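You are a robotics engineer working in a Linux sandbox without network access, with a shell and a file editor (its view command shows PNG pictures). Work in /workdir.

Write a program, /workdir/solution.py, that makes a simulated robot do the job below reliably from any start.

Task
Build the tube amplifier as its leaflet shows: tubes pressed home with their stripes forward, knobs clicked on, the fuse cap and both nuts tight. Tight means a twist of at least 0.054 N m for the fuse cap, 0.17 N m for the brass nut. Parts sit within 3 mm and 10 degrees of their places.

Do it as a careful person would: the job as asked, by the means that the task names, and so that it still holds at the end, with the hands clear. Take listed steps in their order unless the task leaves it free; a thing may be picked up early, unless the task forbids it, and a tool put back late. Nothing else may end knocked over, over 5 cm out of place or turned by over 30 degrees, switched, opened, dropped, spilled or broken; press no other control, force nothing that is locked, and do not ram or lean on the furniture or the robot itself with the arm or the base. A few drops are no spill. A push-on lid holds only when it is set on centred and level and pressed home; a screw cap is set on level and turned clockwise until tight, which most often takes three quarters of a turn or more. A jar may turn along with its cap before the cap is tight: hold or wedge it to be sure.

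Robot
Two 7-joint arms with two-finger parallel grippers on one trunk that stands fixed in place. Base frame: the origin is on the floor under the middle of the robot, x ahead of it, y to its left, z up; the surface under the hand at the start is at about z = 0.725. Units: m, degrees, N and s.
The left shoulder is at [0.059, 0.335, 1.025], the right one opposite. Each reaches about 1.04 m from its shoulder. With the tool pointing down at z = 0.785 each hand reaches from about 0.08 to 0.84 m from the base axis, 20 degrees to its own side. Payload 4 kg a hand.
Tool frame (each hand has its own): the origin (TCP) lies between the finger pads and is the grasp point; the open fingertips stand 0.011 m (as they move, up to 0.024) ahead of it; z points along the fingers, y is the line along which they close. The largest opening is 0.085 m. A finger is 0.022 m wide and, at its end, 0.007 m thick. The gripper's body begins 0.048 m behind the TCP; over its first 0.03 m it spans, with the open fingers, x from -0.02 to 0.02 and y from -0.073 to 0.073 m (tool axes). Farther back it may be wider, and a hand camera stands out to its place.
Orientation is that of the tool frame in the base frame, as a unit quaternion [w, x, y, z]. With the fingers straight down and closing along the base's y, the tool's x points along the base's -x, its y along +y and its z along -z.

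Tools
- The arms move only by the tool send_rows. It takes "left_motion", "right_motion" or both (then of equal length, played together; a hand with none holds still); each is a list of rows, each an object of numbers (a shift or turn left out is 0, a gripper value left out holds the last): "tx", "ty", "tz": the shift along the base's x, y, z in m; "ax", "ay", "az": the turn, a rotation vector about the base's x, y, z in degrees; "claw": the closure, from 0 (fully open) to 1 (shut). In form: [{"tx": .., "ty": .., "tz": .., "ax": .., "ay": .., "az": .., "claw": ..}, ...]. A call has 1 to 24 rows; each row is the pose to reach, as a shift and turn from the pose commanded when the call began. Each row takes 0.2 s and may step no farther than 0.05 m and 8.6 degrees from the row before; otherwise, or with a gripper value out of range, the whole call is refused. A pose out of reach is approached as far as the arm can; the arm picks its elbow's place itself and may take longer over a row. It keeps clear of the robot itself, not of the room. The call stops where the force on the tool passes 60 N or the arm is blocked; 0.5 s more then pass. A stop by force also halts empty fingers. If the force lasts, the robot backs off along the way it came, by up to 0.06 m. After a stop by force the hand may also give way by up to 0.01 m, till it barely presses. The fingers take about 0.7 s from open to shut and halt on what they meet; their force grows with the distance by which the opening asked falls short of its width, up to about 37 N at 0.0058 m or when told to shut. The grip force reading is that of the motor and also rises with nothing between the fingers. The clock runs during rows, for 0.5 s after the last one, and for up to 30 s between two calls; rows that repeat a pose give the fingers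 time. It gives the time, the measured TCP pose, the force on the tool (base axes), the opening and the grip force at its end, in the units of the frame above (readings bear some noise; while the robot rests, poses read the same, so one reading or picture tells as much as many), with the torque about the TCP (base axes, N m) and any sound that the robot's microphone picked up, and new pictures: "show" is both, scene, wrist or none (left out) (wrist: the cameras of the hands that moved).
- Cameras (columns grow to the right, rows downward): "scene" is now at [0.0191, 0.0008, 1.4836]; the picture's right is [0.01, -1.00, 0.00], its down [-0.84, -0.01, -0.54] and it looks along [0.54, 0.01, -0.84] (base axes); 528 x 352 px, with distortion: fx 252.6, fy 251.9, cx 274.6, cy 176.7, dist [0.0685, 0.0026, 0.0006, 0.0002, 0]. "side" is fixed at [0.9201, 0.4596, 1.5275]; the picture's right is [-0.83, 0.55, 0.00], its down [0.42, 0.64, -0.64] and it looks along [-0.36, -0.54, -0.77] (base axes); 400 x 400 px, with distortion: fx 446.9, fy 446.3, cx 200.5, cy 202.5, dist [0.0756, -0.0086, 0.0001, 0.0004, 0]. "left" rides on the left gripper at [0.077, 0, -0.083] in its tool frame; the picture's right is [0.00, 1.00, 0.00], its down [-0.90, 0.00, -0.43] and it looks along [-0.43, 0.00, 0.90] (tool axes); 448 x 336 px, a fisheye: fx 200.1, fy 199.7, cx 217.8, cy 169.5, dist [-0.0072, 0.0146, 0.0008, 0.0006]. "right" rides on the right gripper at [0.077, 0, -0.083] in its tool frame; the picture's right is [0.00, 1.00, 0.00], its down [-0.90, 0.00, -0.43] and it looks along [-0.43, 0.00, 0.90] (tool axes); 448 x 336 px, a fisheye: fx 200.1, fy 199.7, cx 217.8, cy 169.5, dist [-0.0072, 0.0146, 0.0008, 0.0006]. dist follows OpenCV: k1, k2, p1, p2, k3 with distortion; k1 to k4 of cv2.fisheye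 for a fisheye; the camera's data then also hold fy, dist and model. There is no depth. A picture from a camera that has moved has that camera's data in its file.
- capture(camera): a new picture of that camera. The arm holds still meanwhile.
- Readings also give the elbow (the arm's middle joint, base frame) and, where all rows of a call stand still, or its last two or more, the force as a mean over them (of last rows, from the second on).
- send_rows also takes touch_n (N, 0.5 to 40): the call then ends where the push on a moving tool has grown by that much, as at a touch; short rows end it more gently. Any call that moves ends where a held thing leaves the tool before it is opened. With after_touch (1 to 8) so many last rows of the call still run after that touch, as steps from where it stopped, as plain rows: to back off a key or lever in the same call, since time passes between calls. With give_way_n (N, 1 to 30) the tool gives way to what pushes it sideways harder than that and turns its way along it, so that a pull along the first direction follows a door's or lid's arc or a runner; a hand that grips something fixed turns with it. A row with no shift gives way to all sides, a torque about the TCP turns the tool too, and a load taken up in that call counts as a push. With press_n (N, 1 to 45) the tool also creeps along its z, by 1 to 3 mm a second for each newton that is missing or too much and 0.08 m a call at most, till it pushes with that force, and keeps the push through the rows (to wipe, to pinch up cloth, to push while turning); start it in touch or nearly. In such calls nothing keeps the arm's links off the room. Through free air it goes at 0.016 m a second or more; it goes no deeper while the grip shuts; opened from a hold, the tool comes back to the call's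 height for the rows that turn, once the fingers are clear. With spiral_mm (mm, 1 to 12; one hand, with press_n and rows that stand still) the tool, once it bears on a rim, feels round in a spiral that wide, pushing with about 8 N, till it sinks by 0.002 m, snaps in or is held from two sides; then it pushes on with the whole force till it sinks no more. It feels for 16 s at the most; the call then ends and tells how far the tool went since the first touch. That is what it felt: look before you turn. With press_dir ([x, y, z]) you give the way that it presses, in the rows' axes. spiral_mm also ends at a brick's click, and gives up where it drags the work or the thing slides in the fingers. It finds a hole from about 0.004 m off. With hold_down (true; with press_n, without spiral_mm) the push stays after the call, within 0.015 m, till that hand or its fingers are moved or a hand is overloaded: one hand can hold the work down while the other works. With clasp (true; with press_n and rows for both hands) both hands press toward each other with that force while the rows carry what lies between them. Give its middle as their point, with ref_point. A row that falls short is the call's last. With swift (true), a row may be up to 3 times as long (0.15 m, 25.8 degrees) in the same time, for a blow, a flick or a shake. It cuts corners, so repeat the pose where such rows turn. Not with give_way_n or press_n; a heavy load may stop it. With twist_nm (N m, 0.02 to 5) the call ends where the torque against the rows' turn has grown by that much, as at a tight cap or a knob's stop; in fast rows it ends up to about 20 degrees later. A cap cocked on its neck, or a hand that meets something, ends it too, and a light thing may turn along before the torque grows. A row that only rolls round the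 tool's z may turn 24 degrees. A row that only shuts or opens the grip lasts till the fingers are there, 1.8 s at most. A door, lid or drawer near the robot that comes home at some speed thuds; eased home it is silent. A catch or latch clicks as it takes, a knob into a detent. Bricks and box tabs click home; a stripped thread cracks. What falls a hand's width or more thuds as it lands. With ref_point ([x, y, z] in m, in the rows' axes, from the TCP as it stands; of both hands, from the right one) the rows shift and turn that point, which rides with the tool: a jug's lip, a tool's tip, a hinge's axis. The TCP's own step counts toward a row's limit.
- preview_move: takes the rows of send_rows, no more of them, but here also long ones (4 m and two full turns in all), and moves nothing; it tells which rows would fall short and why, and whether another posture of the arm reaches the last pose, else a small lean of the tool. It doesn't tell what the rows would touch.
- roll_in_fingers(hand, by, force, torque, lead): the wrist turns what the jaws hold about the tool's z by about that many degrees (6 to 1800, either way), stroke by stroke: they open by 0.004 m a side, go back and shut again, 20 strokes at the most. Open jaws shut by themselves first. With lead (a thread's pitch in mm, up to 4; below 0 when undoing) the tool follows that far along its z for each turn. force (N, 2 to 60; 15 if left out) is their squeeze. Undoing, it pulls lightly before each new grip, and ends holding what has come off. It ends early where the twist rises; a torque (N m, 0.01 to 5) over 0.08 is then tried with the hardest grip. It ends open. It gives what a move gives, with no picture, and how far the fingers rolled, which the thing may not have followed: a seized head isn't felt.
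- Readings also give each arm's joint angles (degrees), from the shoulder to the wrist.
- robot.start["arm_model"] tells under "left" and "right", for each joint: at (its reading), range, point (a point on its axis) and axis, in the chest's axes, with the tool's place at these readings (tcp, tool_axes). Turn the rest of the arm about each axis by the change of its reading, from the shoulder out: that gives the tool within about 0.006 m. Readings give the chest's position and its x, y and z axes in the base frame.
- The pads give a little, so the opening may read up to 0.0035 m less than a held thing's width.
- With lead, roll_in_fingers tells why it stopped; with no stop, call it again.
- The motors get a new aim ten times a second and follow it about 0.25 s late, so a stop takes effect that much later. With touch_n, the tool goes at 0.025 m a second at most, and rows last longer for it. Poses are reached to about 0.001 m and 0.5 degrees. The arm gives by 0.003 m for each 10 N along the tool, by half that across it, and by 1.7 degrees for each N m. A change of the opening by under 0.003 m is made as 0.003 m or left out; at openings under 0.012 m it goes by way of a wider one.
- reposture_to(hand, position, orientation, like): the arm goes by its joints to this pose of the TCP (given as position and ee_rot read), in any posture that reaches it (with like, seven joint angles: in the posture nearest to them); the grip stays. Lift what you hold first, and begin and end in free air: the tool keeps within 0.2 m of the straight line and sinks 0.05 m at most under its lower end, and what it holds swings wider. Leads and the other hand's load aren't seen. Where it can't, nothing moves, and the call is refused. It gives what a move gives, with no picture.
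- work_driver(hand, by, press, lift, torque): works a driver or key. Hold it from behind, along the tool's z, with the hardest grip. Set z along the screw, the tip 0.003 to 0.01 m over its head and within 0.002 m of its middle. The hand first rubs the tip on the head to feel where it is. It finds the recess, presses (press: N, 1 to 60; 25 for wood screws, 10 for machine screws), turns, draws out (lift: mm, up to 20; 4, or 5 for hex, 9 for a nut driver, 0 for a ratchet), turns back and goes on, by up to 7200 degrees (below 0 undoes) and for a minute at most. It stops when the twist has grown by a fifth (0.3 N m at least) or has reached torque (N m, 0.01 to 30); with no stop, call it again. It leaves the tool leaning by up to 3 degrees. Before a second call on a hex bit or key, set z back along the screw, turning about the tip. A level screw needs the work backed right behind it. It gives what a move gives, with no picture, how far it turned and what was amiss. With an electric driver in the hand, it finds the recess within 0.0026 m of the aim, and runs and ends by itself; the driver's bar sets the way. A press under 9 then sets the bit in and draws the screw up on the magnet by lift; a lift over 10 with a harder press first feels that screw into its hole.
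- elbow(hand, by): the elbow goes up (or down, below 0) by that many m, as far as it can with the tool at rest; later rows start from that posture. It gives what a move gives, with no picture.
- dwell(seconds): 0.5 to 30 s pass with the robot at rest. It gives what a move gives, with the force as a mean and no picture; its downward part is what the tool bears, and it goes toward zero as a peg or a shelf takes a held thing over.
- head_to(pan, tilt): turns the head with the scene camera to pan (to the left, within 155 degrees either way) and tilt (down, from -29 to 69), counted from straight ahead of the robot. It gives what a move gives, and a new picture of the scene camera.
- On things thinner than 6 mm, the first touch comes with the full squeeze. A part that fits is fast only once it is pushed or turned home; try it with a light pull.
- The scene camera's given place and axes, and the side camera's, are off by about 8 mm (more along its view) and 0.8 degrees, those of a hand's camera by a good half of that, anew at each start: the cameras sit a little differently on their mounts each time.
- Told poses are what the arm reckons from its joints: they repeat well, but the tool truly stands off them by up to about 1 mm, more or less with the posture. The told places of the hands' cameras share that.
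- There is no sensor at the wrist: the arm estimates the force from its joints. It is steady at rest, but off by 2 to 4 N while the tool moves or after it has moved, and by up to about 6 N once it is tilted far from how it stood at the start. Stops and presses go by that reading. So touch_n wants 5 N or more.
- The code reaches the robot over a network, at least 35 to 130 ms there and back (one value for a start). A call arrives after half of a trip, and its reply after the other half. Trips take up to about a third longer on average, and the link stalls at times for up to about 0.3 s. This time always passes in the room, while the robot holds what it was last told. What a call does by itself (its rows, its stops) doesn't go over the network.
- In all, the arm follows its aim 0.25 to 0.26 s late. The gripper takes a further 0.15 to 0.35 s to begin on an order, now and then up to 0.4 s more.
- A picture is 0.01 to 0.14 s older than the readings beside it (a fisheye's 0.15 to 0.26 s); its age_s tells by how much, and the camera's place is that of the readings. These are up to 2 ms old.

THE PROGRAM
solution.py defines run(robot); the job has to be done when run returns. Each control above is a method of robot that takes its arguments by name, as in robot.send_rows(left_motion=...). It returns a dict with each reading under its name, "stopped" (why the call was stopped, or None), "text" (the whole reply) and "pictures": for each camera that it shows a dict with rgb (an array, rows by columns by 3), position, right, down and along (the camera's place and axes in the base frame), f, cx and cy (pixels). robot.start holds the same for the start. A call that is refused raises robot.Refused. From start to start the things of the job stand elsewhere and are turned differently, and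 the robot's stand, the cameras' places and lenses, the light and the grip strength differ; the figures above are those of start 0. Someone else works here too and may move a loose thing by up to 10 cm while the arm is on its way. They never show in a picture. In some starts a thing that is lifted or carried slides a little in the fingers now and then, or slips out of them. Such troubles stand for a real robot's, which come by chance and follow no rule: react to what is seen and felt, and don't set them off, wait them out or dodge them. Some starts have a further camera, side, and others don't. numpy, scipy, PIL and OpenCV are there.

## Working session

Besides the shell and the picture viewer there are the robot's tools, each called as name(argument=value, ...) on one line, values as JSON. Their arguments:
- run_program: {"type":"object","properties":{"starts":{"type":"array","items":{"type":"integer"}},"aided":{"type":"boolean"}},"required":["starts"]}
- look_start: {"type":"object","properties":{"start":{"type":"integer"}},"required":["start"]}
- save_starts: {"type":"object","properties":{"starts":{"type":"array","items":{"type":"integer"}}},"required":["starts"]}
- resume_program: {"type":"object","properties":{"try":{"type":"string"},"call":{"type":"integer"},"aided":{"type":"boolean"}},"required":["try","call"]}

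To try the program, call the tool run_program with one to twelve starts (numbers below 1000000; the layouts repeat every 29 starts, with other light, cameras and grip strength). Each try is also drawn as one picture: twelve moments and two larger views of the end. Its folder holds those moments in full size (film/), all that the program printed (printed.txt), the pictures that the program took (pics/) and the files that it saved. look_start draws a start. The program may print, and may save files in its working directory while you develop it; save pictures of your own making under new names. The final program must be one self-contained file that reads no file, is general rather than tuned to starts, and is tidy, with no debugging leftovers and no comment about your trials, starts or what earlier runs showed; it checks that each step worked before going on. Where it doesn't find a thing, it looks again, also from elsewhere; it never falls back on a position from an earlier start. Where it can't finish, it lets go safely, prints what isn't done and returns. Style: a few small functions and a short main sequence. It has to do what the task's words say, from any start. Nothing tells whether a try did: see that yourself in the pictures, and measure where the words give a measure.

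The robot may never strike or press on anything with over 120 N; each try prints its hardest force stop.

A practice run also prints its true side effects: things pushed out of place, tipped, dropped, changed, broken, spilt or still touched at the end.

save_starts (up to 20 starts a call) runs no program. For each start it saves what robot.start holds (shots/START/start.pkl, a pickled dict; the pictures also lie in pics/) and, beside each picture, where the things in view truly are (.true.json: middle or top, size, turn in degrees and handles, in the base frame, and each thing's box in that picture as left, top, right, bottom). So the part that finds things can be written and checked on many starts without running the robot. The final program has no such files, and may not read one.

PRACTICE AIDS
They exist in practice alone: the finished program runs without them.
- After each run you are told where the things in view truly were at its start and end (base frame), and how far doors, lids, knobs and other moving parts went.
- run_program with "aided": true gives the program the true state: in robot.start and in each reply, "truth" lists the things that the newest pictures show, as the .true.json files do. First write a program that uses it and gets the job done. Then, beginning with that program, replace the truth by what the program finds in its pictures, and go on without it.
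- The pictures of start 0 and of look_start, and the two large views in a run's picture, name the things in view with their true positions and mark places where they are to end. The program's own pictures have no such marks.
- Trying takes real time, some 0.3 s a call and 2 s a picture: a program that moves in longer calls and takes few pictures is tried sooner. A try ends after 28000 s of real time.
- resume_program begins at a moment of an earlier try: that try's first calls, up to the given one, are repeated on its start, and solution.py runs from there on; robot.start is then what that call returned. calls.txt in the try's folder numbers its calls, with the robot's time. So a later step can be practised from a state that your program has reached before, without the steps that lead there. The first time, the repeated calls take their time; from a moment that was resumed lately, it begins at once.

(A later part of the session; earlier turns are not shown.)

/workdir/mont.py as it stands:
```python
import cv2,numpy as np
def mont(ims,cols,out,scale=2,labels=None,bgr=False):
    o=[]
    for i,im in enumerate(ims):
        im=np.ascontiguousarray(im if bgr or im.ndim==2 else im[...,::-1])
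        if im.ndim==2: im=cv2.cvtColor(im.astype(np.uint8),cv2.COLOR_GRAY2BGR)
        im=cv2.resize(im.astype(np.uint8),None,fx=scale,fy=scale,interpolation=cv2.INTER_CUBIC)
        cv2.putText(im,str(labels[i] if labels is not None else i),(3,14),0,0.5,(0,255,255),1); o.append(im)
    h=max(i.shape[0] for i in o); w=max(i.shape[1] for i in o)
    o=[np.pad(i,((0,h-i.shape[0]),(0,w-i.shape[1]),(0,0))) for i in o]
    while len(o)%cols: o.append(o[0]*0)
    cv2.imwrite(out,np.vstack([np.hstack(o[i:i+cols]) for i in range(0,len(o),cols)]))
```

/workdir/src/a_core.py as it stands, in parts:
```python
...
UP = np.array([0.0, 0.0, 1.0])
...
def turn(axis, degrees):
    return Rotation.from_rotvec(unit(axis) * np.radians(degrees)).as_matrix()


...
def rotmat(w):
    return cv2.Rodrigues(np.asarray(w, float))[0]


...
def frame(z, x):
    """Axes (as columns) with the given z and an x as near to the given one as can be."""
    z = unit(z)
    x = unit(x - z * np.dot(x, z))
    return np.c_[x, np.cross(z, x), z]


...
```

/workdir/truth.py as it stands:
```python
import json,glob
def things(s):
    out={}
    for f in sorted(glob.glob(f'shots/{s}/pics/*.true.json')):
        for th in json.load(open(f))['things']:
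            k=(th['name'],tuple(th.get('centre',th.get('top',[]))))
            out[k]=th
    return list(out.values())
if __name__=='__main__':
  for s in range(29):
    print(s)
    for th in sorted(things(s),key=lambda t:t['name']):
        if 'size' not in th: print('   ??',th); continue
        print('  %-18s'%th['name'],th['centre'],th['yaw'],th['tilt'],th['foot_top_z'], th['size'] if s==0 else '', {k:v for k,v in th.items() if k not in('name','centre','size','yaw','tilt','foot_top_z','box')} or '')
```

View /workdir/v/a.png

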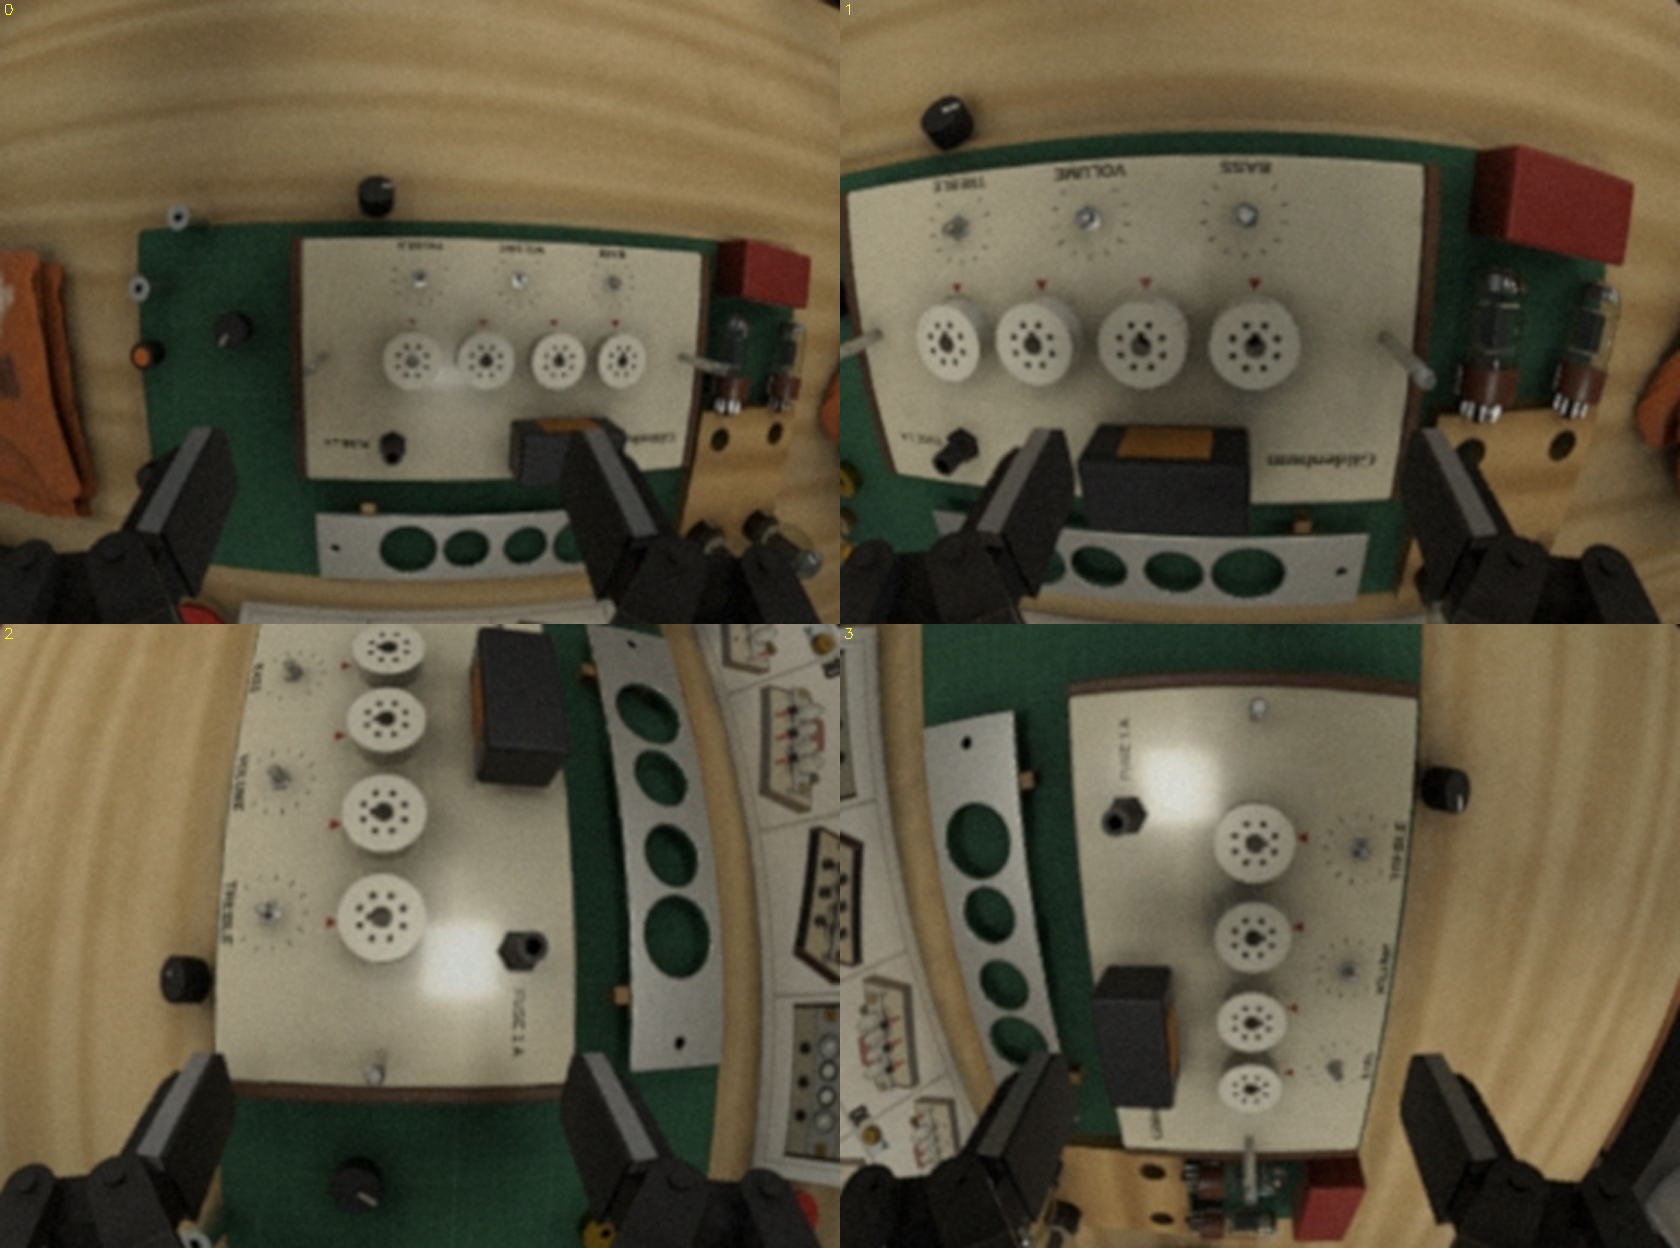

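View /workdir/v/b.png

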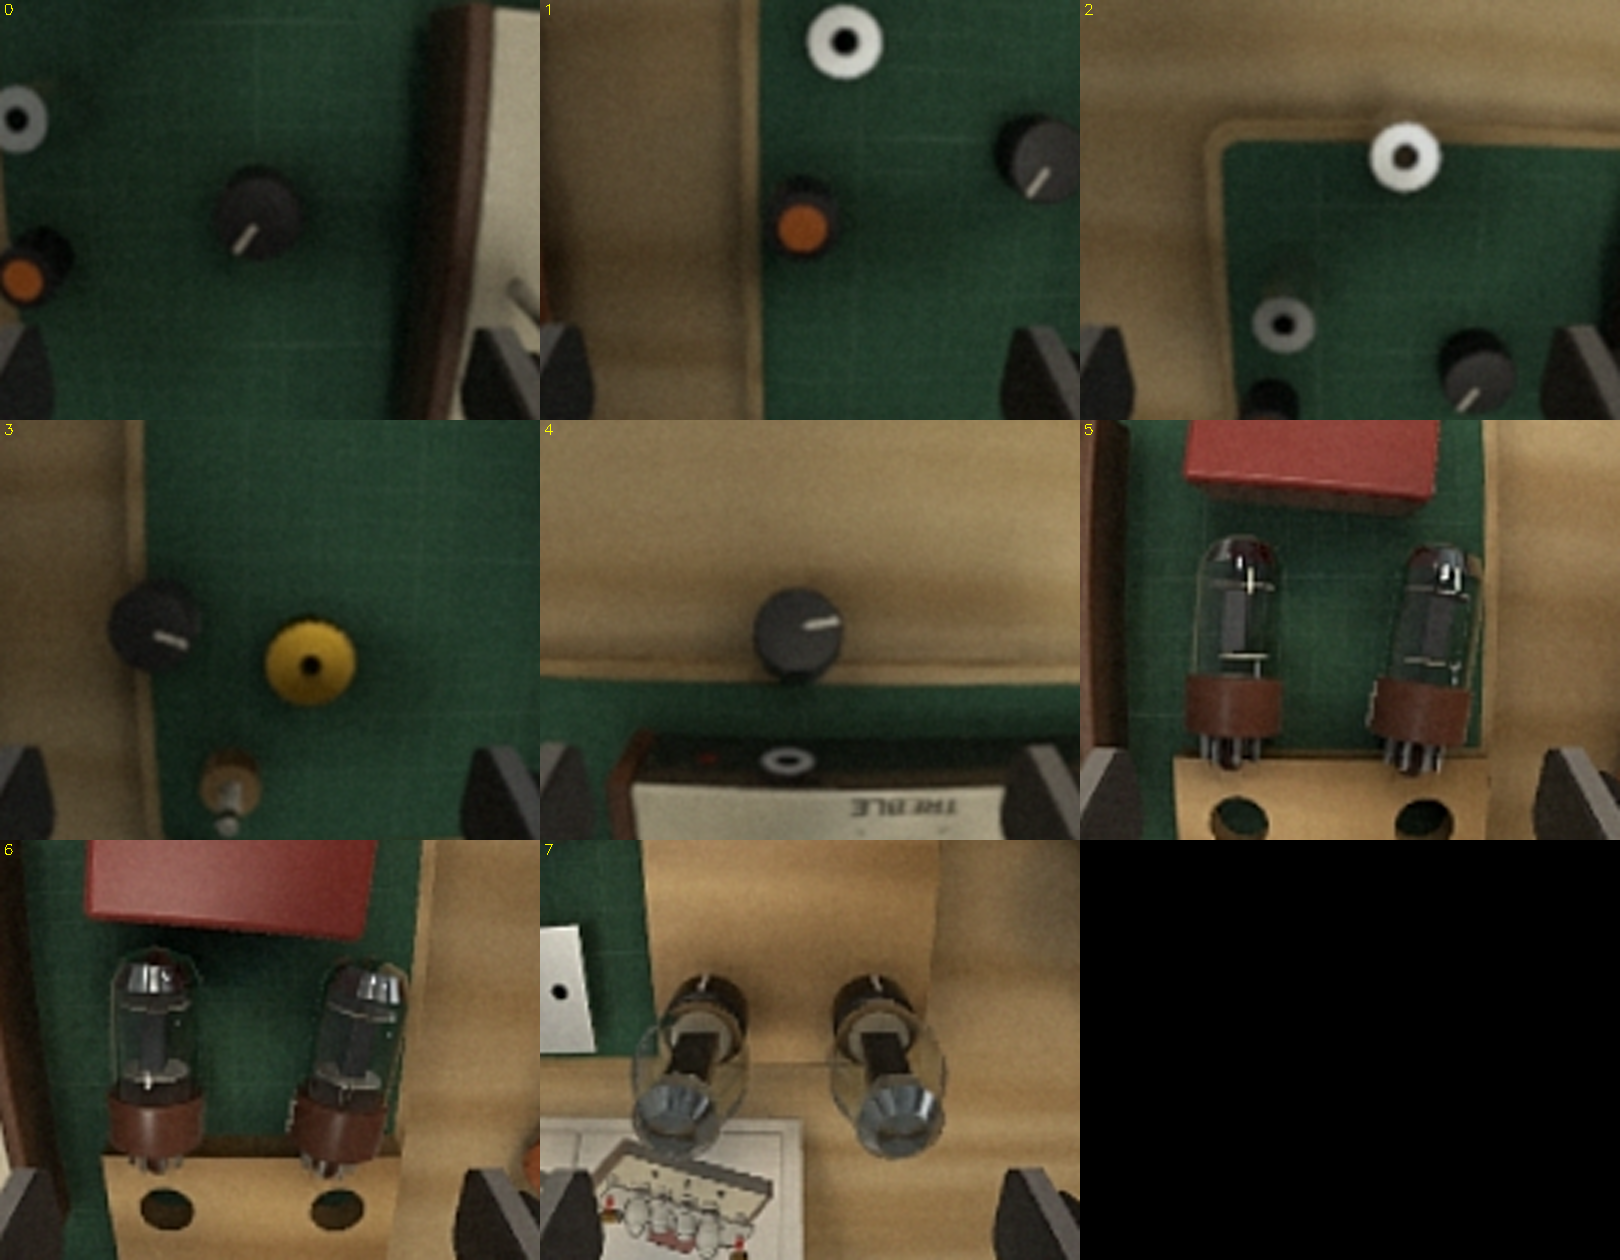

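```bash
cd /workdir; cat > src/b_view.py <<'E'


class View:
    """A picture and its camera. mount (turn, shift in the camera's axes) corrects the told pose."""

    def __init__(self, picture, mount):
        self.rgb = picture['rgb'].astype(np.float32)
        self.told_at = np.array(picture['position'], float)
        self.told_axes = frame(picture['along'], np.array(picture['right'], float))
        self.focal = np.array([picture['f'], picture['fy']])
        self.centre = np.array([picture['cx'], picture['cy']])
        self.dist = np.array(picture['dist'], float)
        self.fisheye = picture['model'] == 'fisheye'
        self.mount = mount

    def pose(self, mount=None):
        mount = self.mount if mount is None else mount
        return self.told_at + self.told_axes @ mount[3:], self.told_axes @ rotmat(mount[:3])

    def project(self, points, mount=None):
        at, axes = self.pose(mount)
        c, k = (np.asarray(points) - at) @ axes, self.dist
        if self.fisheye:
            radius = np.hypot(c[..., 0], c[..., 1]) + 1e-9
            angle = np.arctan2(radius, c[..., 2])
            s = angle * angle
            scale = angle * (1 + s * (k[0] + s * (k[1] + s * (k[2] + s * k[3])))) / radius
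        else:
            depth = np.maximum(c[..., 2], 1e-3)
            s = (c[..., 0] ** 2 + c[..., 1] ** 2) / depth ** 2
            scale = (1 + s * (k[0] + s * k[1])) / depth
        return c[..., :2] * scale[..., None] * self.focal + self.centre

    def rays(self, pixels):
        flat, k = (np.asarray(pixels, float) - self.centre) / self.focal, self.dist
        seen = np.linalg.norm(flat, axis=-1) + 1e-9
        true = seen
        for _ in range(5):
            s = true * true
            true = seen / (1 + s * (k[0] + s * (k[1] + self.fisheye * s * (k[2] + s * k[3]))))
        angle = true if self.fisheye else np.arctan(true)
        local = np.concatenate([flat * (np.sin(angle) / seen)[..., None], np.cos(angle)[..., None]], -1)
        return local @ self.pose()[1].T

    def sample(self, points, image=None):
        """The picture's colours at a grid of points."""
        uv = self.project(points).astype(np.float32)
        return cv2.remap(self.rgb if image is None else image, uv[..., 0], uv[..., 1], cv2.INTER_LINEAR)
E
cat > dev.py <<'E'
import glob,pickle,sys
for f in sorted(glob.glob('/workdir/src/[a-w]_*.py')): exec(compile(open(f).read(),f,'exec'))
from mont import mont
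np.set_printoptions(precision=4,suppress=True,linewidth=170)
E
cat > m1.py <<'E'
exec(open('dev.py').read())
S=pickle.load(open('runs/005_start0/shots.pkl','rb'))
mount=np.zeros(6)
V=[View(s['pic'],mount) for s in S[:12]]
for s in S[:3]:
    p,R=s['pose']; v=View(s['pic'],mount); print(R.T@(v.told_at-p), (R.T@v.told_axes).T)
# socket centres via ortho + darkest blob
def ortho(v,c,half,res):
    g=np.arange(-half,half+res/2,res); X,Y=np.meshgrid(g,g)
    return v.sample(np.stack([c[0]-Y,c[1]-X,0*X+c[2]],-1))
mont([ortho(v,[0.614,-0.002,0.775],0.15,0.001) for v in V],4,'v/a.png',1.3)
E
python3 m1.py
```

```text
[ 0.0778 -0.0002 -0.0826] [[-0.0004  1.      0.0009]
 [-0.9024  0.     -0.4309]
 [-0.4309 -0.001   0.9024]]
[ 0.0779  0.0002 -0.0821] [[-0.0021  1.      0.0003]
 [-0.9019 -0.0017 -0.432 ]
 [-0.432  -0.0012  0.9019]]
[ 0.0778  0.0003 -0.0824] [[ 0.0016  1.     -0.001 ]
 [-0.9034  0.001  -0.4287]
 [-0.4287  0.0016  0.9034]]
```

View /workdir/v/a.png

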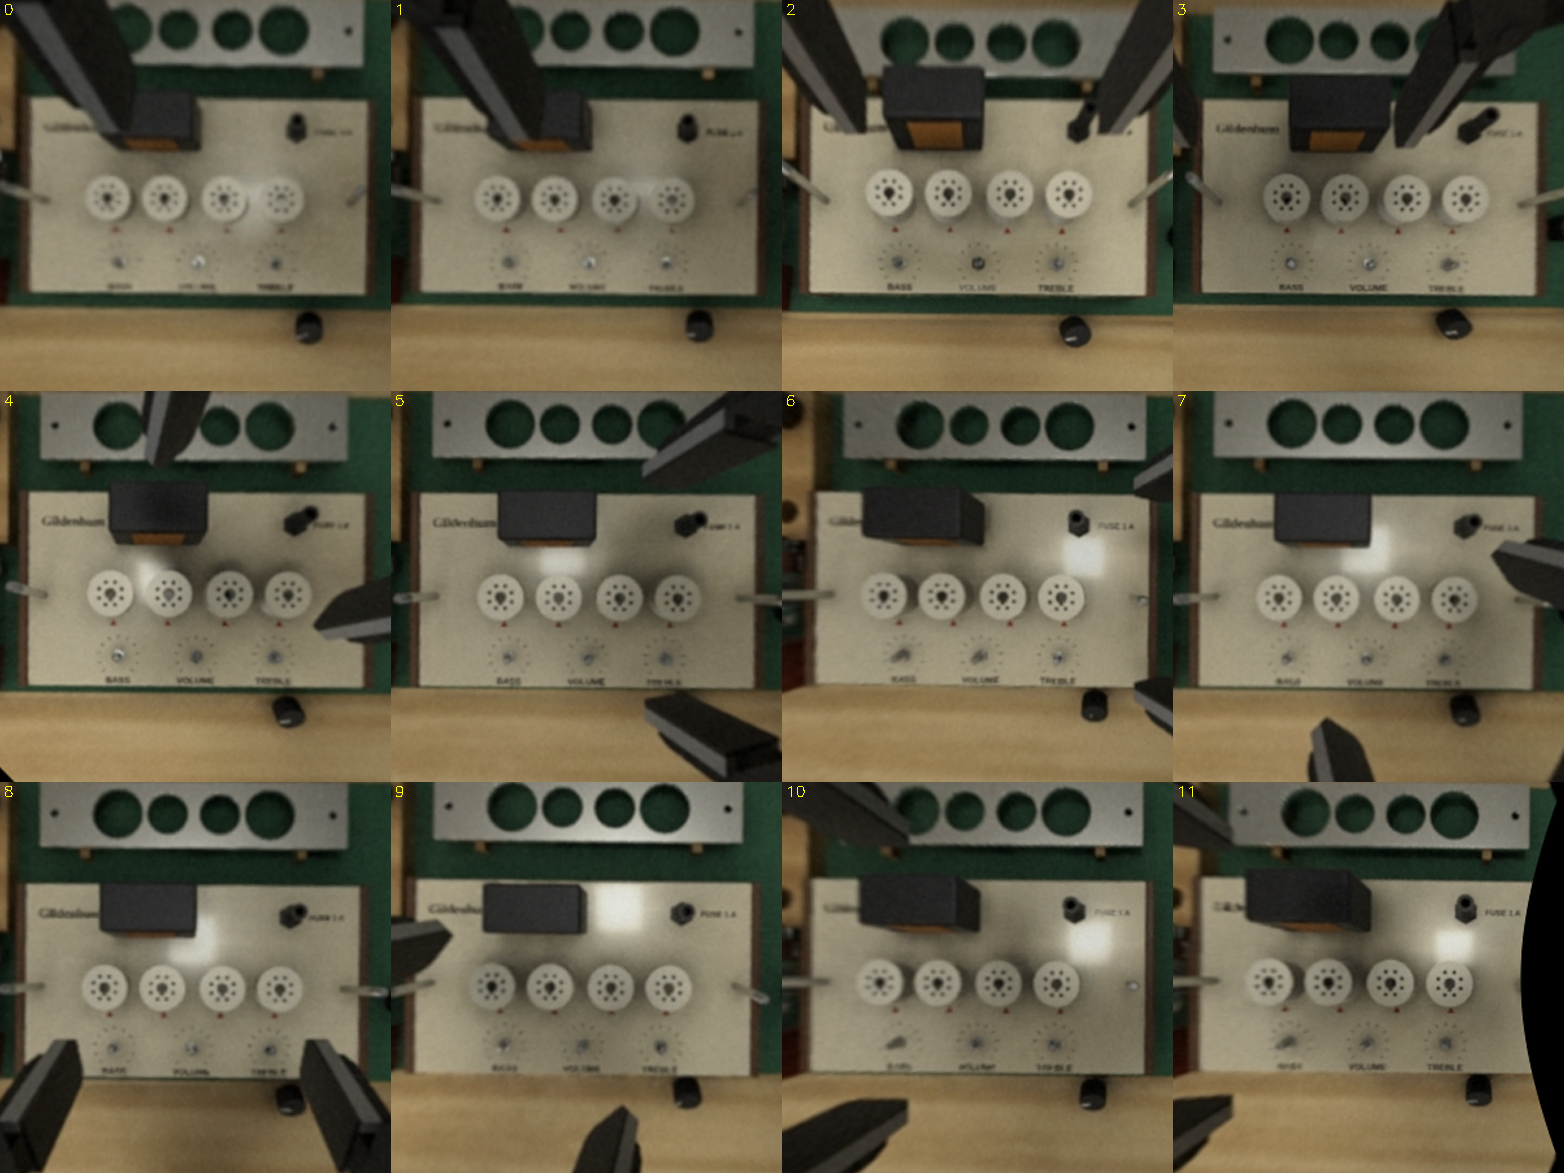

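```bash
cd /workdir; cat > m2.py <<'E'
exec(open('dev.py').read())
S=pickle.load(open('runs/005_start0/shots.pkl','rb'))
mount=np.zeros(6)
V=[View(s['pic'],mount) for s in S[:12]]
Rc=turn(UP,-90); c0=np.array([0.614,-0.002,0.770])
def grid(c,half,res):
    g=np.arange(-half,half+res/2,res); X,Y=np.meshgrid(g,-g)
    return c+np.stack([X,Y,0*X],-1)@Rc.T
res=0.00025
g=np.arange(-0.014,0.01401,res); X,Y=np.meshgrid(g,-g)
T=np.zeros_like(X)
for k in range(8):
    a=np.radians(22.5+45*k); T-=np.exp(-((X-0.0095*np.cos(a))**2+(Y-0.0095*np.sin(a))**2)/2/0.0012**2)
T-=(np.hypot(X,Y)<0.004)*0.6
T=T.astype(np.float32)
P=np.array([[x,-0.003,0.012] for x in(-0.066,-0.022,0.022,0.066)]+[[x,-0.026,0] for x in(-0.066,-0.022,0.022,0.066)])@Rc.T+c0
for it,rng in enumerate((0.012,0.004,0.002)):
    obs=[]
    for vi,v in enumerate(V):
        for j,p in enumerate(P):
            if j<4:
                G=grid(p,0.014+rng,res); im=v.sample(G).mean(2)
                m=cv2.matchTemplate(im,T,cv2.TM_CCOEFF_NORMED); y,x=np.unravel_index(m.argmax(),m.shape)
                q=G[y+len(g)//2,x+len(g)//2]; ok=m.max()>0.4
            else:
                G=grid(p,rng+0.002,res); im=v.sample(G); m=ndimage.gaussian_filter(np.log(im[...,0]+5)-np.log(im[...,1]+5),5)
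                y,x=np.unravel_index(m.argmax(),m.shape); q=G[y,x]; ok=m.max()-np.median(m)>0.05
            if ok: obs.append((vi,j,v.project(q)))
    def f(x): return np.concatenate([V[vi].project(x[6:].reshape(-1,3)[j],x[:6])-uv for vi,j,uv in obs])
    r=optimize.least_squares(f,np.r_[mount,P.ravel()],loss='soft_l1',f_scale=0.5,x_scale=0.001)
    mount[:]=r.x[:6]; P=r.x[6:].reshape(-1,3)
    print(len(obs),'rms',np.sqrt(np.mean(r.fun**2)),np.degrees(mount[:3]),mount[3:]*1000)
print((P-c0)@Rc*1000)
e=r.fun.reshape(-1,2)
for vi in range(12): print(vi,e[[o[0]==vi for o in obs]].mean(0),e[[o[0]==vi for o in obs]].std(0))
# per-view refinement
M=[]
for vi,v in enumerate(V):
    ob=[o for o in obs if o[0]==vi]
    rr=optimize.least_squares(lambda m: np.r_[np.concatenate([v.project(P[j],m)-uv for _,j,uv in ob]),(m-mount)/np.r_[[0.002]*3,[0.0007]*3]*0.2],mount,x_scale=0.001)
    M.append(rr.x)
pickle.dump((mount,P,M),open('ba0.pkl','wb'))
E
python3 m2.py
```

```text
96 rms 0.35592984522415 [-0.3369 -0.1485 -0.5162] [ 2.6407 -3.0069  1.3606]
96 rms 0.3535849921315427 [-0.3417 -0.1372 -0.5076] [ 2.6082 -3.0368  1.4287]
94 rms 0.35124157979540316 [-0.3277 -0.1432 -0.5048] [ 2.6191 -2.9688  1.5179]
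[[-65.4033  -6.0963  14.3799]
 [-22.9489  -6.1365  13.9526]
 [ 21.5871  -6.1576  13.9431]
 [ 64.0412  -6.1541  14.4874]
 [-65.2126 -27.8307   0.09  ]
 [-22.8875 -27.9174  -0.0735]
 [ 21.6059 -27.8558  -0.0968]
 [ 64.0375 -27.7039   0.3616]]
0 [ 0.1467 -0.0575] [0.1373 0.1129]
1 [-0.0044  0.3374] [0.1265 0.2411]
2 [-0.345  -0.8162] [0.1797 0.1913]
3 [0.4691 0.074 ] [0.1188 0.0963]
4 [-0.274   0.6311] [0.1477 0.1699]
5 [ 0.1125 -0.0224] [0.1015 0.0738]
6 [-0.2327 -0.354 ] [0.0549 0.2411]
7 [0.3871 0.1532] [0.1623 0.0488]
8 [-0.1922 -0.1109] [0.2178 0.099 ]
9 [-0.2178 -0.2018] [0.1383 0.1359]
10 [-0.1348  0.2255] [0.1441 0.0616]
11 [ 0.4467 -0.007 ] [0.1421 0.2027]
```

```bash
cd /workdir; cat > m3.py <<'E'
exec(open('dev.py').read())
S=pickle.load(open('runs/005_start0/shots.pkl','rb'))
mount,P,M=pickle.load(open('ba0.pkl','rb'))
V=[View(s['pic'],m) for s,m in zip(S[:12],M)]
Rc=turn(UP,-90); c0=np.array([0.614,-0.002,0.770])+Rc@np.array([-0.00067,-0.00613,0])
def grid(c,hx,hy,res):
    X,Y=np.meshgrid(np.arange(-hx,hx+res/2,res),-np.arange(-hy,hy+res/2,res))
    return c0+(np.array(c)+np.stack([X,Y,0*X],-1))@Rc.T
def mosaic(c,hx,hy,res,use=range(12)):
    G=grid(c,hx,hy,res); return np.median([V[i].sample(G) for i in use],0)
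def ruler(im,c,hx,hy,res,step=10):
    im=np.ascontiguousarray(np.clip(im*1.3,0,255).astype(np.uint8))
    for x in range(-300,301,step):
        u=int(round((x/1000-c[0]+hx)/res)); w=int(round((hy-x/1000+c[1])/res))
        if 0<=u<im.shape[1]: cv2.line(im,(u,0),(u,8),(0,255,255),1); cv2.putText(im,str(x),(u-10,20),0,0.33,(0,255,255),1)
        if 0<=w<im.shape[0]: cv2.line(im,(0,w),(8,w),(0,255,255),1); cv2.putText(im,str(x),(10,w+4),0,0.33,(0,255,255),1)
    return im
if __name__=='__main__':
    a=([0,0.005,0],0.15,0.085,0.0002)
    im=mosaic(*a); mont([ruler(im,*a)],1,'v/a.png',1)
    g=im.mean(2)
    for name,prof,o,sg in (('x',g[600:700].mean(0),-150,1),('y',g[:,1150:1250].mean(1),90,-1)):
        d=np.abs(np.gradient(ndimage.gaussian_filter1d(prof,2)))
        print(name,[(round(o+sg*i*0.2,1),round(float(d[i]),1)) for i in range(1,len(d)-1) if d[i]>d[i-1] and d[i]>=d[i+1] and d[i]>1])
    ims=[];lab=[]
    for c,hs in (([0.0725,0.057],range(12,33,4)),([0.0,-0.047],range(4,25,4)),([0.12,0],range(41,57,3)),([-0.12,0],range(41,57,3))):
        for h in hs:
            a=([*c,h/1000],0.015,0.015,0.00015); ims.append(ruler(mosaic(*a),*a,5)); lab.append(f'      z{h}')
    mont(ims,6,'v/b.png',1,lab)
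E
python3 m3.py
```

```text
x [(-138.2, 1.4), (-130.6, 5.8), (130.8, 4.8)]
y [(80.6, 5.7), (65.8, 1.3), (53.6, 1.7), (50.0, 1.3), (-71.0, 5.2)]
```

View /workdir/v/a.png

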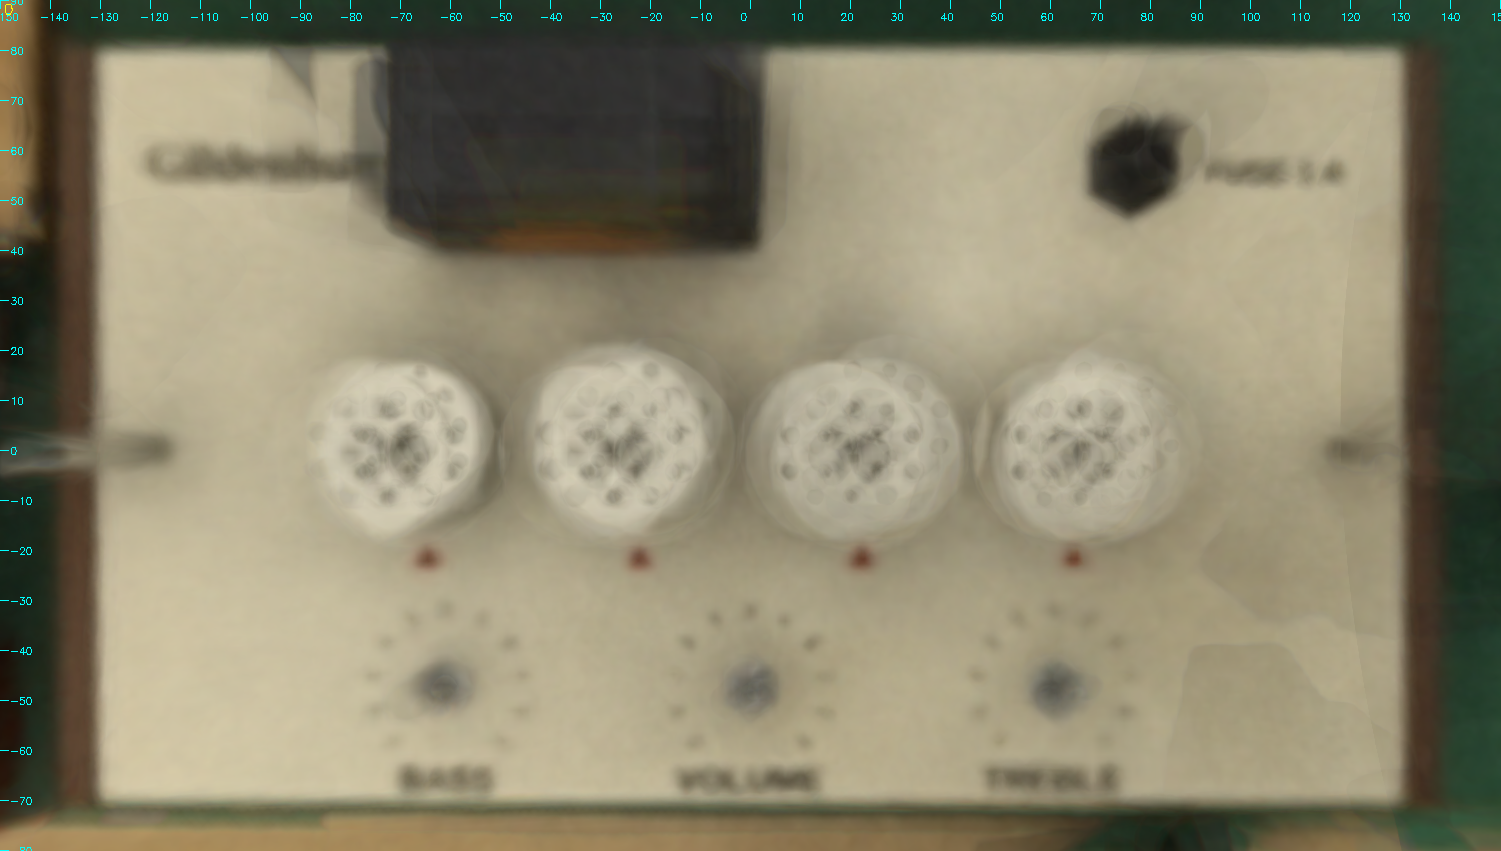

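View /workdir/v/b.png

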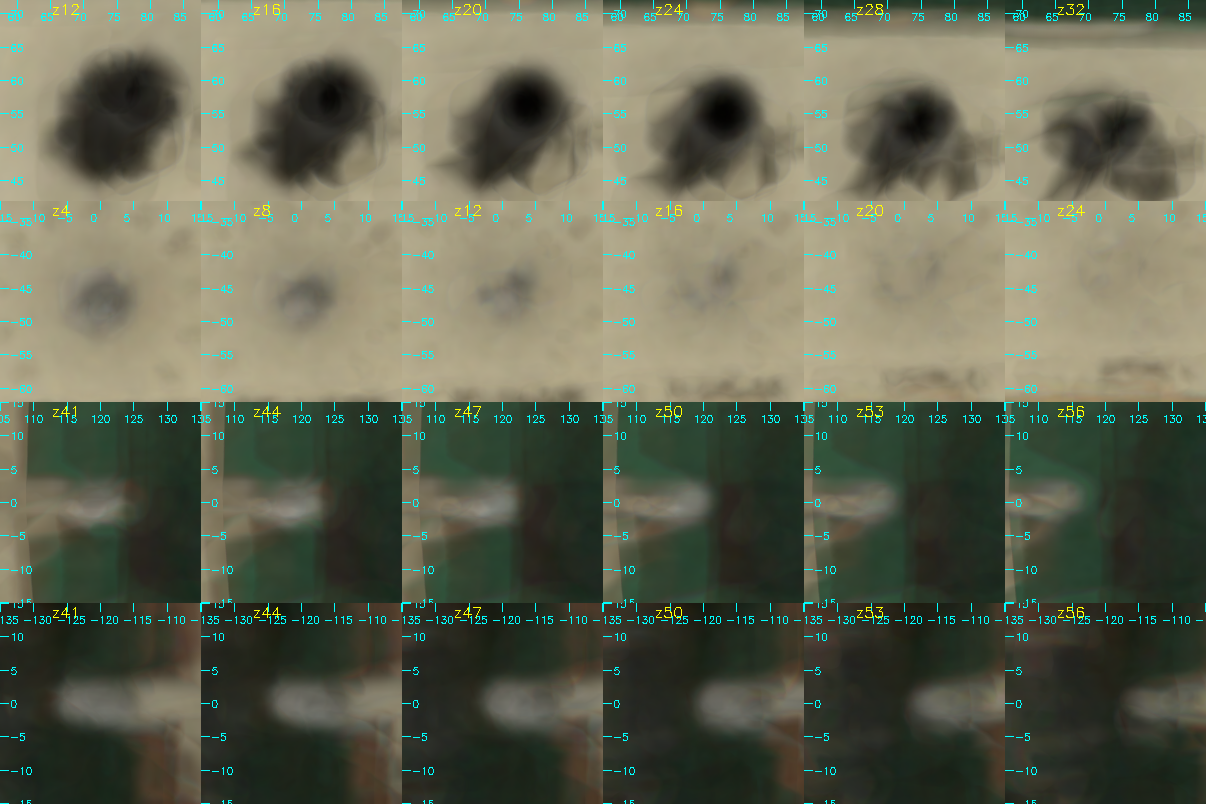

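```bash
cd /workdir
cat > m4.py <<'E'
exec(open('dev.py').read())
import json
def load(f):
    d=json.load(open(f+'.json')); d['rgb']=cv2.imread(f+'.png')[...,::-1]; return View(d,np.r_[np.radians([-0.33,-0.14,-0.5]),0.0026,-0.003,0.0015])
def tri(obs):
    A=np.zeros((3,3));b=np.zeros(3)
    for v,uv in obs:
        d=v.rays(uv);o=v.pose()[0];M=np.eye(3)-np.outer(d,d);A+=M;b+=M@o
    return np.linalg.solve(A,b)
v=[load(f'runs/004_start0/pics/{n:03d}_right') for n in (4,6,8,10)]
P=lambda i,x,y:(v[i],np.array([(x-896*(i%2))/2,(y-672*(i//2))/2]))
print('leaflet TL',tri([P(0,218,215),P(1,1160,192),P(2,155,882),P(3,970,897)]))
print('leaflet TR',tri([P(0,652,215),P(1,1690,227),P(2,715,884),P(3,1495,865)]))
print('bracket L bottom',tri([P(0,120,153),P(1,1017,120),P(2,62,813)]))
print('bracket R bottom',tri([P(0,752,150),P(2,812,812),P(3,1647,790)]))
for px in ((448,37),(448,10)):
    d=v[0].rays(np.array(px)/2);o=v[0].pose()[0]; print([ (o+d*(x-o[0])/d[0]) for x in (0.85,0.9,0.95,1.0,1.05)])
import pickle
for s in range(29):
    d=pickle.load(open(f'shots/{s}/start.pkl','rb')); print(s,d['left_position'],d['right_position'],d['head pan, tilt'],d['chest position'],list(d['pictures']),d['pictures']['right']['f'],d['pictures']['right']['rgb'].shape) if s%4==0 else None
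from truth import things
print({(t['name'],tuple(t['size'])) for s in range(29) for t in things(s) if 'size' in t})
E
python3 m4.py
cat > src/a_core.py <<'E'
import cv2
import numpy as np
from scipy import ndimage, optimize
from scipy.spatial.transform import Rotation

X, Y, UP = np.eye(3)


def unit(v):
    v = np.asarray(v, float)
    return v / (np.linalg.norm(v, axis=-1, keepdims=True) + 1e-12)


def rotmat(w):
    return cv2.Rodrigues(np.asarray(w, float))[0]


def rotvec(R):
    return Rotation.from_matrix(R).as_rotvec()


def turn(axis, degrees):
    return rotmat(unit(axis) * np.radians(degrees))


def angle_between(a, b):
    return np.degrees(np.arccos(np.clip(unit(a) @ unit(b), -1, 1)))


def angle_about(axis, a, b):
    """The turn about the axis that takes a to b, in degrees."""
    return np.degrees(np.arctan2(np.cross(a, b) @ axis, a @ b - (a @ axis) * (b @ axis)))


def wrap(degrees):
    return (degrees + 180) % 360 - 180


def heading(degrees):
    return np.array([np.cos(np.radians(degrees)), np.sin(np.radians(degrees)), 0.0])


def frame(z, x):
    """Axes (as columns) with the given z and an x as near to the given one as can be."""
    z = unit(z)
    x = unit(x - z * (x @ z))
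    return np.c_[x, np.cross(z, x), z]


def down(azimuth, tilt=0.0):
    """Tool axes with the fingers down and the camera towards the azimuth; a tilt raises the camera."""
    return frame(-UP, heading(azimuth)) @ turn(Y, tilt)
E
cat > src/c_arm.py <<'E'


UPPER_ARM, FOREARM, HAND = 0.4208, 0.3143, 0.3095
CAMERA_AT, CAMERA_ALONG = np.array([0.0778, 0, -0.0825]), unit([-0.431, 0, 0.902])
MAX_OPENING = 0.085


class Trouble(Exception):
    """A step did not work."""


def tip_ahead(opening):
    """How far the fingertips stand ahead of the TCP."""
    return np.sqrt(0.0572 ** 2 - (opening / 2 - 0.0052) ** 2) - 0.0328


class Arm:
    def __init__(self, rig, name):
        self.rig, self.robot, self.name = rig, rig.robot, name
        self.side = 1 if name == 'left' else -1
        self.shoulder = np.array([0.059, 0.335 * self.side, 1.025])
        self.mount = np.zeros(6)
        self.aim = self.at, self.axes

    def reading(self, key):
        return np.array(self.rig.reply[f'{self.name}_{key}'], float)

    @property
    def at(self):
        return self.reading('position')

    @property
    def axes(self):
        return Rotation.from_quat(np.roll(self.reading('ee_rot'), -1)).as_matrix()

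    @property
    def opening(self):
        return float(self.reading('width'))

    def posture(self, at, z):
        """With the elbow up: the distance from shoulder to wrist, the wrist's bend and twist, and its hinge."""
        reach = at - HAND * z - self.shoulder
        span = np.linalg.norm(reach)
        across = unit(np.cross(UP, reach))
        slope = np.arccos(np.clip((span ** 2 + FOREARM ** 2 - UPPER_ARM ** 2) / (2 * span * FOREARM), -1, 1))
        forearm = rotmat(across * slope) @ reach / span
        hinge = unit(np.cross(forearm, z))
        return span, angle_between(forearm, z), angle_about(forearm, across, hinge), hinge

    def roll(self, at, axes):
        return angle_about(axes[:, 2], self.posture(at, axes[:, 2])[3], -axes[:, 1])

    def send(self, poses, **options):
        """Play poses (at, axes) as rows; tell why the call stopped, if it did."""
        claw = {'claw': options.pop('claw')} if 'claw' in options else {}
        at, axes = self.aim
        rows = [dict(zip(('tx', 'ty', 'tz', 'ax', 'ay', 'az'),
                         map(float, np.r_[p - at, np.degrees(rotvec(R @ axes.T))])), **claw) for p, R in poses]
        self.rig.reply = self.robot.send_rows(**{self.name + '_motion': rows}, **options)
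        stopped = self.rig.reply['stopped']
        self.aim = (self.at, self.axes) if stopped or 'press_n' in options else poses[-1]
        return stopped

    def line(self, at, axes=None, step=0.045, **options):
        """Go straight; the wrist rolls the way that keeps it within its range."""
        at0, axes0 = self.aim
        axes = axes0 if axes is None else axes
        swing = np.cross(axes0[:, 2], axes[:, 2])
        swing = unit(swing) * np.radians(angle_between(axes0[:, 2], axes[:, 2]))
        spin = angle_about(axes[:, 2], rotmat(swing) @ axes0[:, 0], axes[:, 0])

        def pose(s, spin):
            return at0 + s * (at - at0), rotmat(s * swing) @ axes0 @ turn(UP, s * spin)

        rolls = np.unwrap([self.roll(*pose(s, spin)) for s in np.linspace(0, 1, 9)], period=360)
        joint = self.side * self.reading('joint angles')[6]
        end = joint + wrap(rolls[0] - joint) + rolls[-1] - rolls[0]
        spin += wrap(end) - end
        count = int(np.ceil(max(np.linalg.norm(at - at0) / step, np.hypot(np.degrees(np.linalg.norm(swing)), spin) / 8, 1)))
        poses = [pose((i + 1) / count, spin) for i in range(count)]
        for first in range(0, count, 21):
            stopped = self.send(poses[first:first + 21], **options)
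            if stopped:
                return stopped

    def set_opening(self, opening):
        self.send([self.aim], claw=float(np.clip(1 - opening / MAX_OPENING, 0, 1)))
        return self.opening

    def picture(self):
        return View(self.robot.capture(camera=self.name)['pictures'][self.name], self.mount)
E
cat > src/x_explore.py <<'E'
import time, pickle
np.set_printoptions(precision=4,suppress=True,linewidth=170)
class Rig:
    def __init__(s,robot):
        s.robot=robot; s.reply=robot.start; s.left=Arm(s,'left'); s.right=Arm(s,'right')
def rep(a,tag,p=None,R=None):
    p,R=(p,R) if p is not None else a.aim
    sp,b,tw,_=a.posture(a.at,a.axes[:,2])
    print(tag,'t',a.rig.reply['t'],'err',np.round((a.at-p)*1000,1),np.round(np.degrees(rotvec(a.axes@R.T)),1),'q',a.reading('joint angles').round(),'model %.3f %.0f %.0f %.0f'%(sp,tw*a.side,b,a.side*a.roll(a.at,a.axes)),'F',a.reading('contact_force'),a.rig.reply['stopped'])
def run(robot):
    g=Rig(robot); a=g.right
    g.left.line(np.array([0.35,0.40,1.0]),down(-90)); rep(g.left,'park')
    a.line(np.array([0.45,-0.2,1.0]),down(90)); rep(a,'a')
    g.reply=robot.elbow(hand='right',by=0.3); rep(a,'elbow')
    for p,az,t in (([0.6,0,0.9],0,0),([0.6,0,0.9],-120,0),([0.6,-0.3,0.9],150,0),([0.4,0.1,0.9],-90,20),([0.4,-0.1,0.9],90,70),([0.4,-0.1,0.9],45,70),([0.7,-0.3,0.9],0,20),([0.4,-0.1,0.8],90,0)):
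        a.line(np.array(p),down(az,t)); rep(a,f'{az} {t}')
    p=np.array([0.4,-0.1,0.78]);R=down(90)
    a.line(p,R); rep(a,'p')
    for i in range(4):
        a.send([(a.aim[0]+p-a.at,R@a.axes.T@a.aim[1])]); rep(a,'corr',p,R)
    for i in range(4):
        a.send([(a.aim[0]+[0.0003,0,0],a.aim[1])]); rep(a,'0.3mm',p,R)
    for w in (0.085,0.056,0.03,0.01,0):
        a.line(np.array([0.4,-0.1,0.76]),R); print('w',w,a.set_opening(w),a.reading('grip_force'),g.reply['t'])
        a.line(np.array([0.4,-0.1,0.72]),R,touch_n=6); print(a.at,a.reading('contact_force'),g.reply['stopped'],g.reply['t'], 'tip model',tip_ahead(w),a.at[2]-0.725)
    print(g.reply['text'].split('head pan')[1]); print([k for k in g.reply])
E
cat src/[a-w]_*.py src/x_explore.py > solution.py
```

```text
leaflet TL [0.98   0.2135 0.9901]
leaflet TR [ 0.9791 -0.2091  0.9923]
bracket L bottom [1.0584 0.4147 1.0858]
bracket R bottom [ 1.0573 -0.408   1.0932]
[array([ 0.85  , -0.0069,  1.0994]), array([ 0.9   , -0.0078,  1.1165]), array([ 0.95  , -0.0087,  1.1337]), array([ 1.    , -0.0096,  1.1508]), array([ 1.05  , -0.0104,  1.1679])]
[array([ 0.85  , -0.0068,  1.1168]), array([ 0.9   , -0.0077,  1.1377]), array([ 0.95  , -0.0085,  1.1586]), array([ 1.    , -0.0094,  1.1796]), array([ 1.05  , -0.0103,  1.2005])]
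0 [0.4995, 0.2129, 1.0346] [0.4927, -0.23, 1.0466] [0.6, 57.4] [-0.0001, -0.0, 1.0246] ['scene', 'right', 'left', 'side'] 200.1 (336, 448, 3)
4 [0.5208, 0.1556, 1.0026] [0.4648, -0.2818, 1.0687] [-5.0, 52.4] [-0.0, -0.0, 1.0248] ['scene', 'right', 'left', 'side'] 200.1 (336, 448, 3)
8 [0.4393, 0.1357, 1.053] [0.5225, -0.3471, 1.0069] [1.1, 54.5] [0.0001, 0.0001, 1.0248] ['scene', 'right', 'left', 'side'] 200.1 (336, 448, 3)
12 [0.4353, 0.1493, 1.0565] [0.4305, -0.1625, 1.0598] [2.1, 52.5] [-0.0001, 0.0002, 1.0249] ['scene', 'right', 'left', 'side'] 200.1 (336, 448, 3)
16 [0.4815, 0.2514, 1.0399] [0.4397, -0.1352, 1.0922] [-0.6, 53.2] [-0.0002, 0.0001, 1.0247] ['scene', 'right', 'left', 'side'] 200.1 (336, 448, 3)
20 [0.497, 0.2205, 1.0398] [0.4313, -0.1577, 1.0759] [0.9, 53.3] [0.0, 0.0001, 1.0246] ['scene', 'right', 'left', 'side'] 200.1 (336, 448, 3)
24 [0.4531, 0.0783, 1.0465] [0.449, -0.3059, 1.0449] [-9.1, 54.6] [-0.0, 0.0001, 1.0248] ['scene', 'right', 'left', 'side'] 200.1 (336, 448, 3)
28 [0.5435, 0.0072, 1.0608] [0.4819, -0.3815, 1.0823] [-9.6, 55.0] [0.0001, -0.0001, 1.0249] ['scene', 'right', 'left', 'side'] 200.1 (336, 448, 3)
{('amplifier chassis', (0.274, 0.152, 0.086)), ('guard plate', (0.258, 0.056, 0.005)), ('green work mat', (0.54, 0.28, 0.026)), ('fuse', (0.006, 0.006, 0.032)), ('folded orange t-shirt', (0.215, 0.244, 0.021)), ('amplifier knob', (0.024, 0.024, 0.017)), ('spacer', (0.015, 0.015, 0.034)), ('brass nut', (0.022, 0.022, 0.012)), ('large tube', (0.038, 0.038, 0.098)), ('small tube', (0.032, 0.032, 0.077)), ('transformer cover', (0.074, 0.042, 0.04)), ('fuse cap', (0.02, 0.02, 0.02))}
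```

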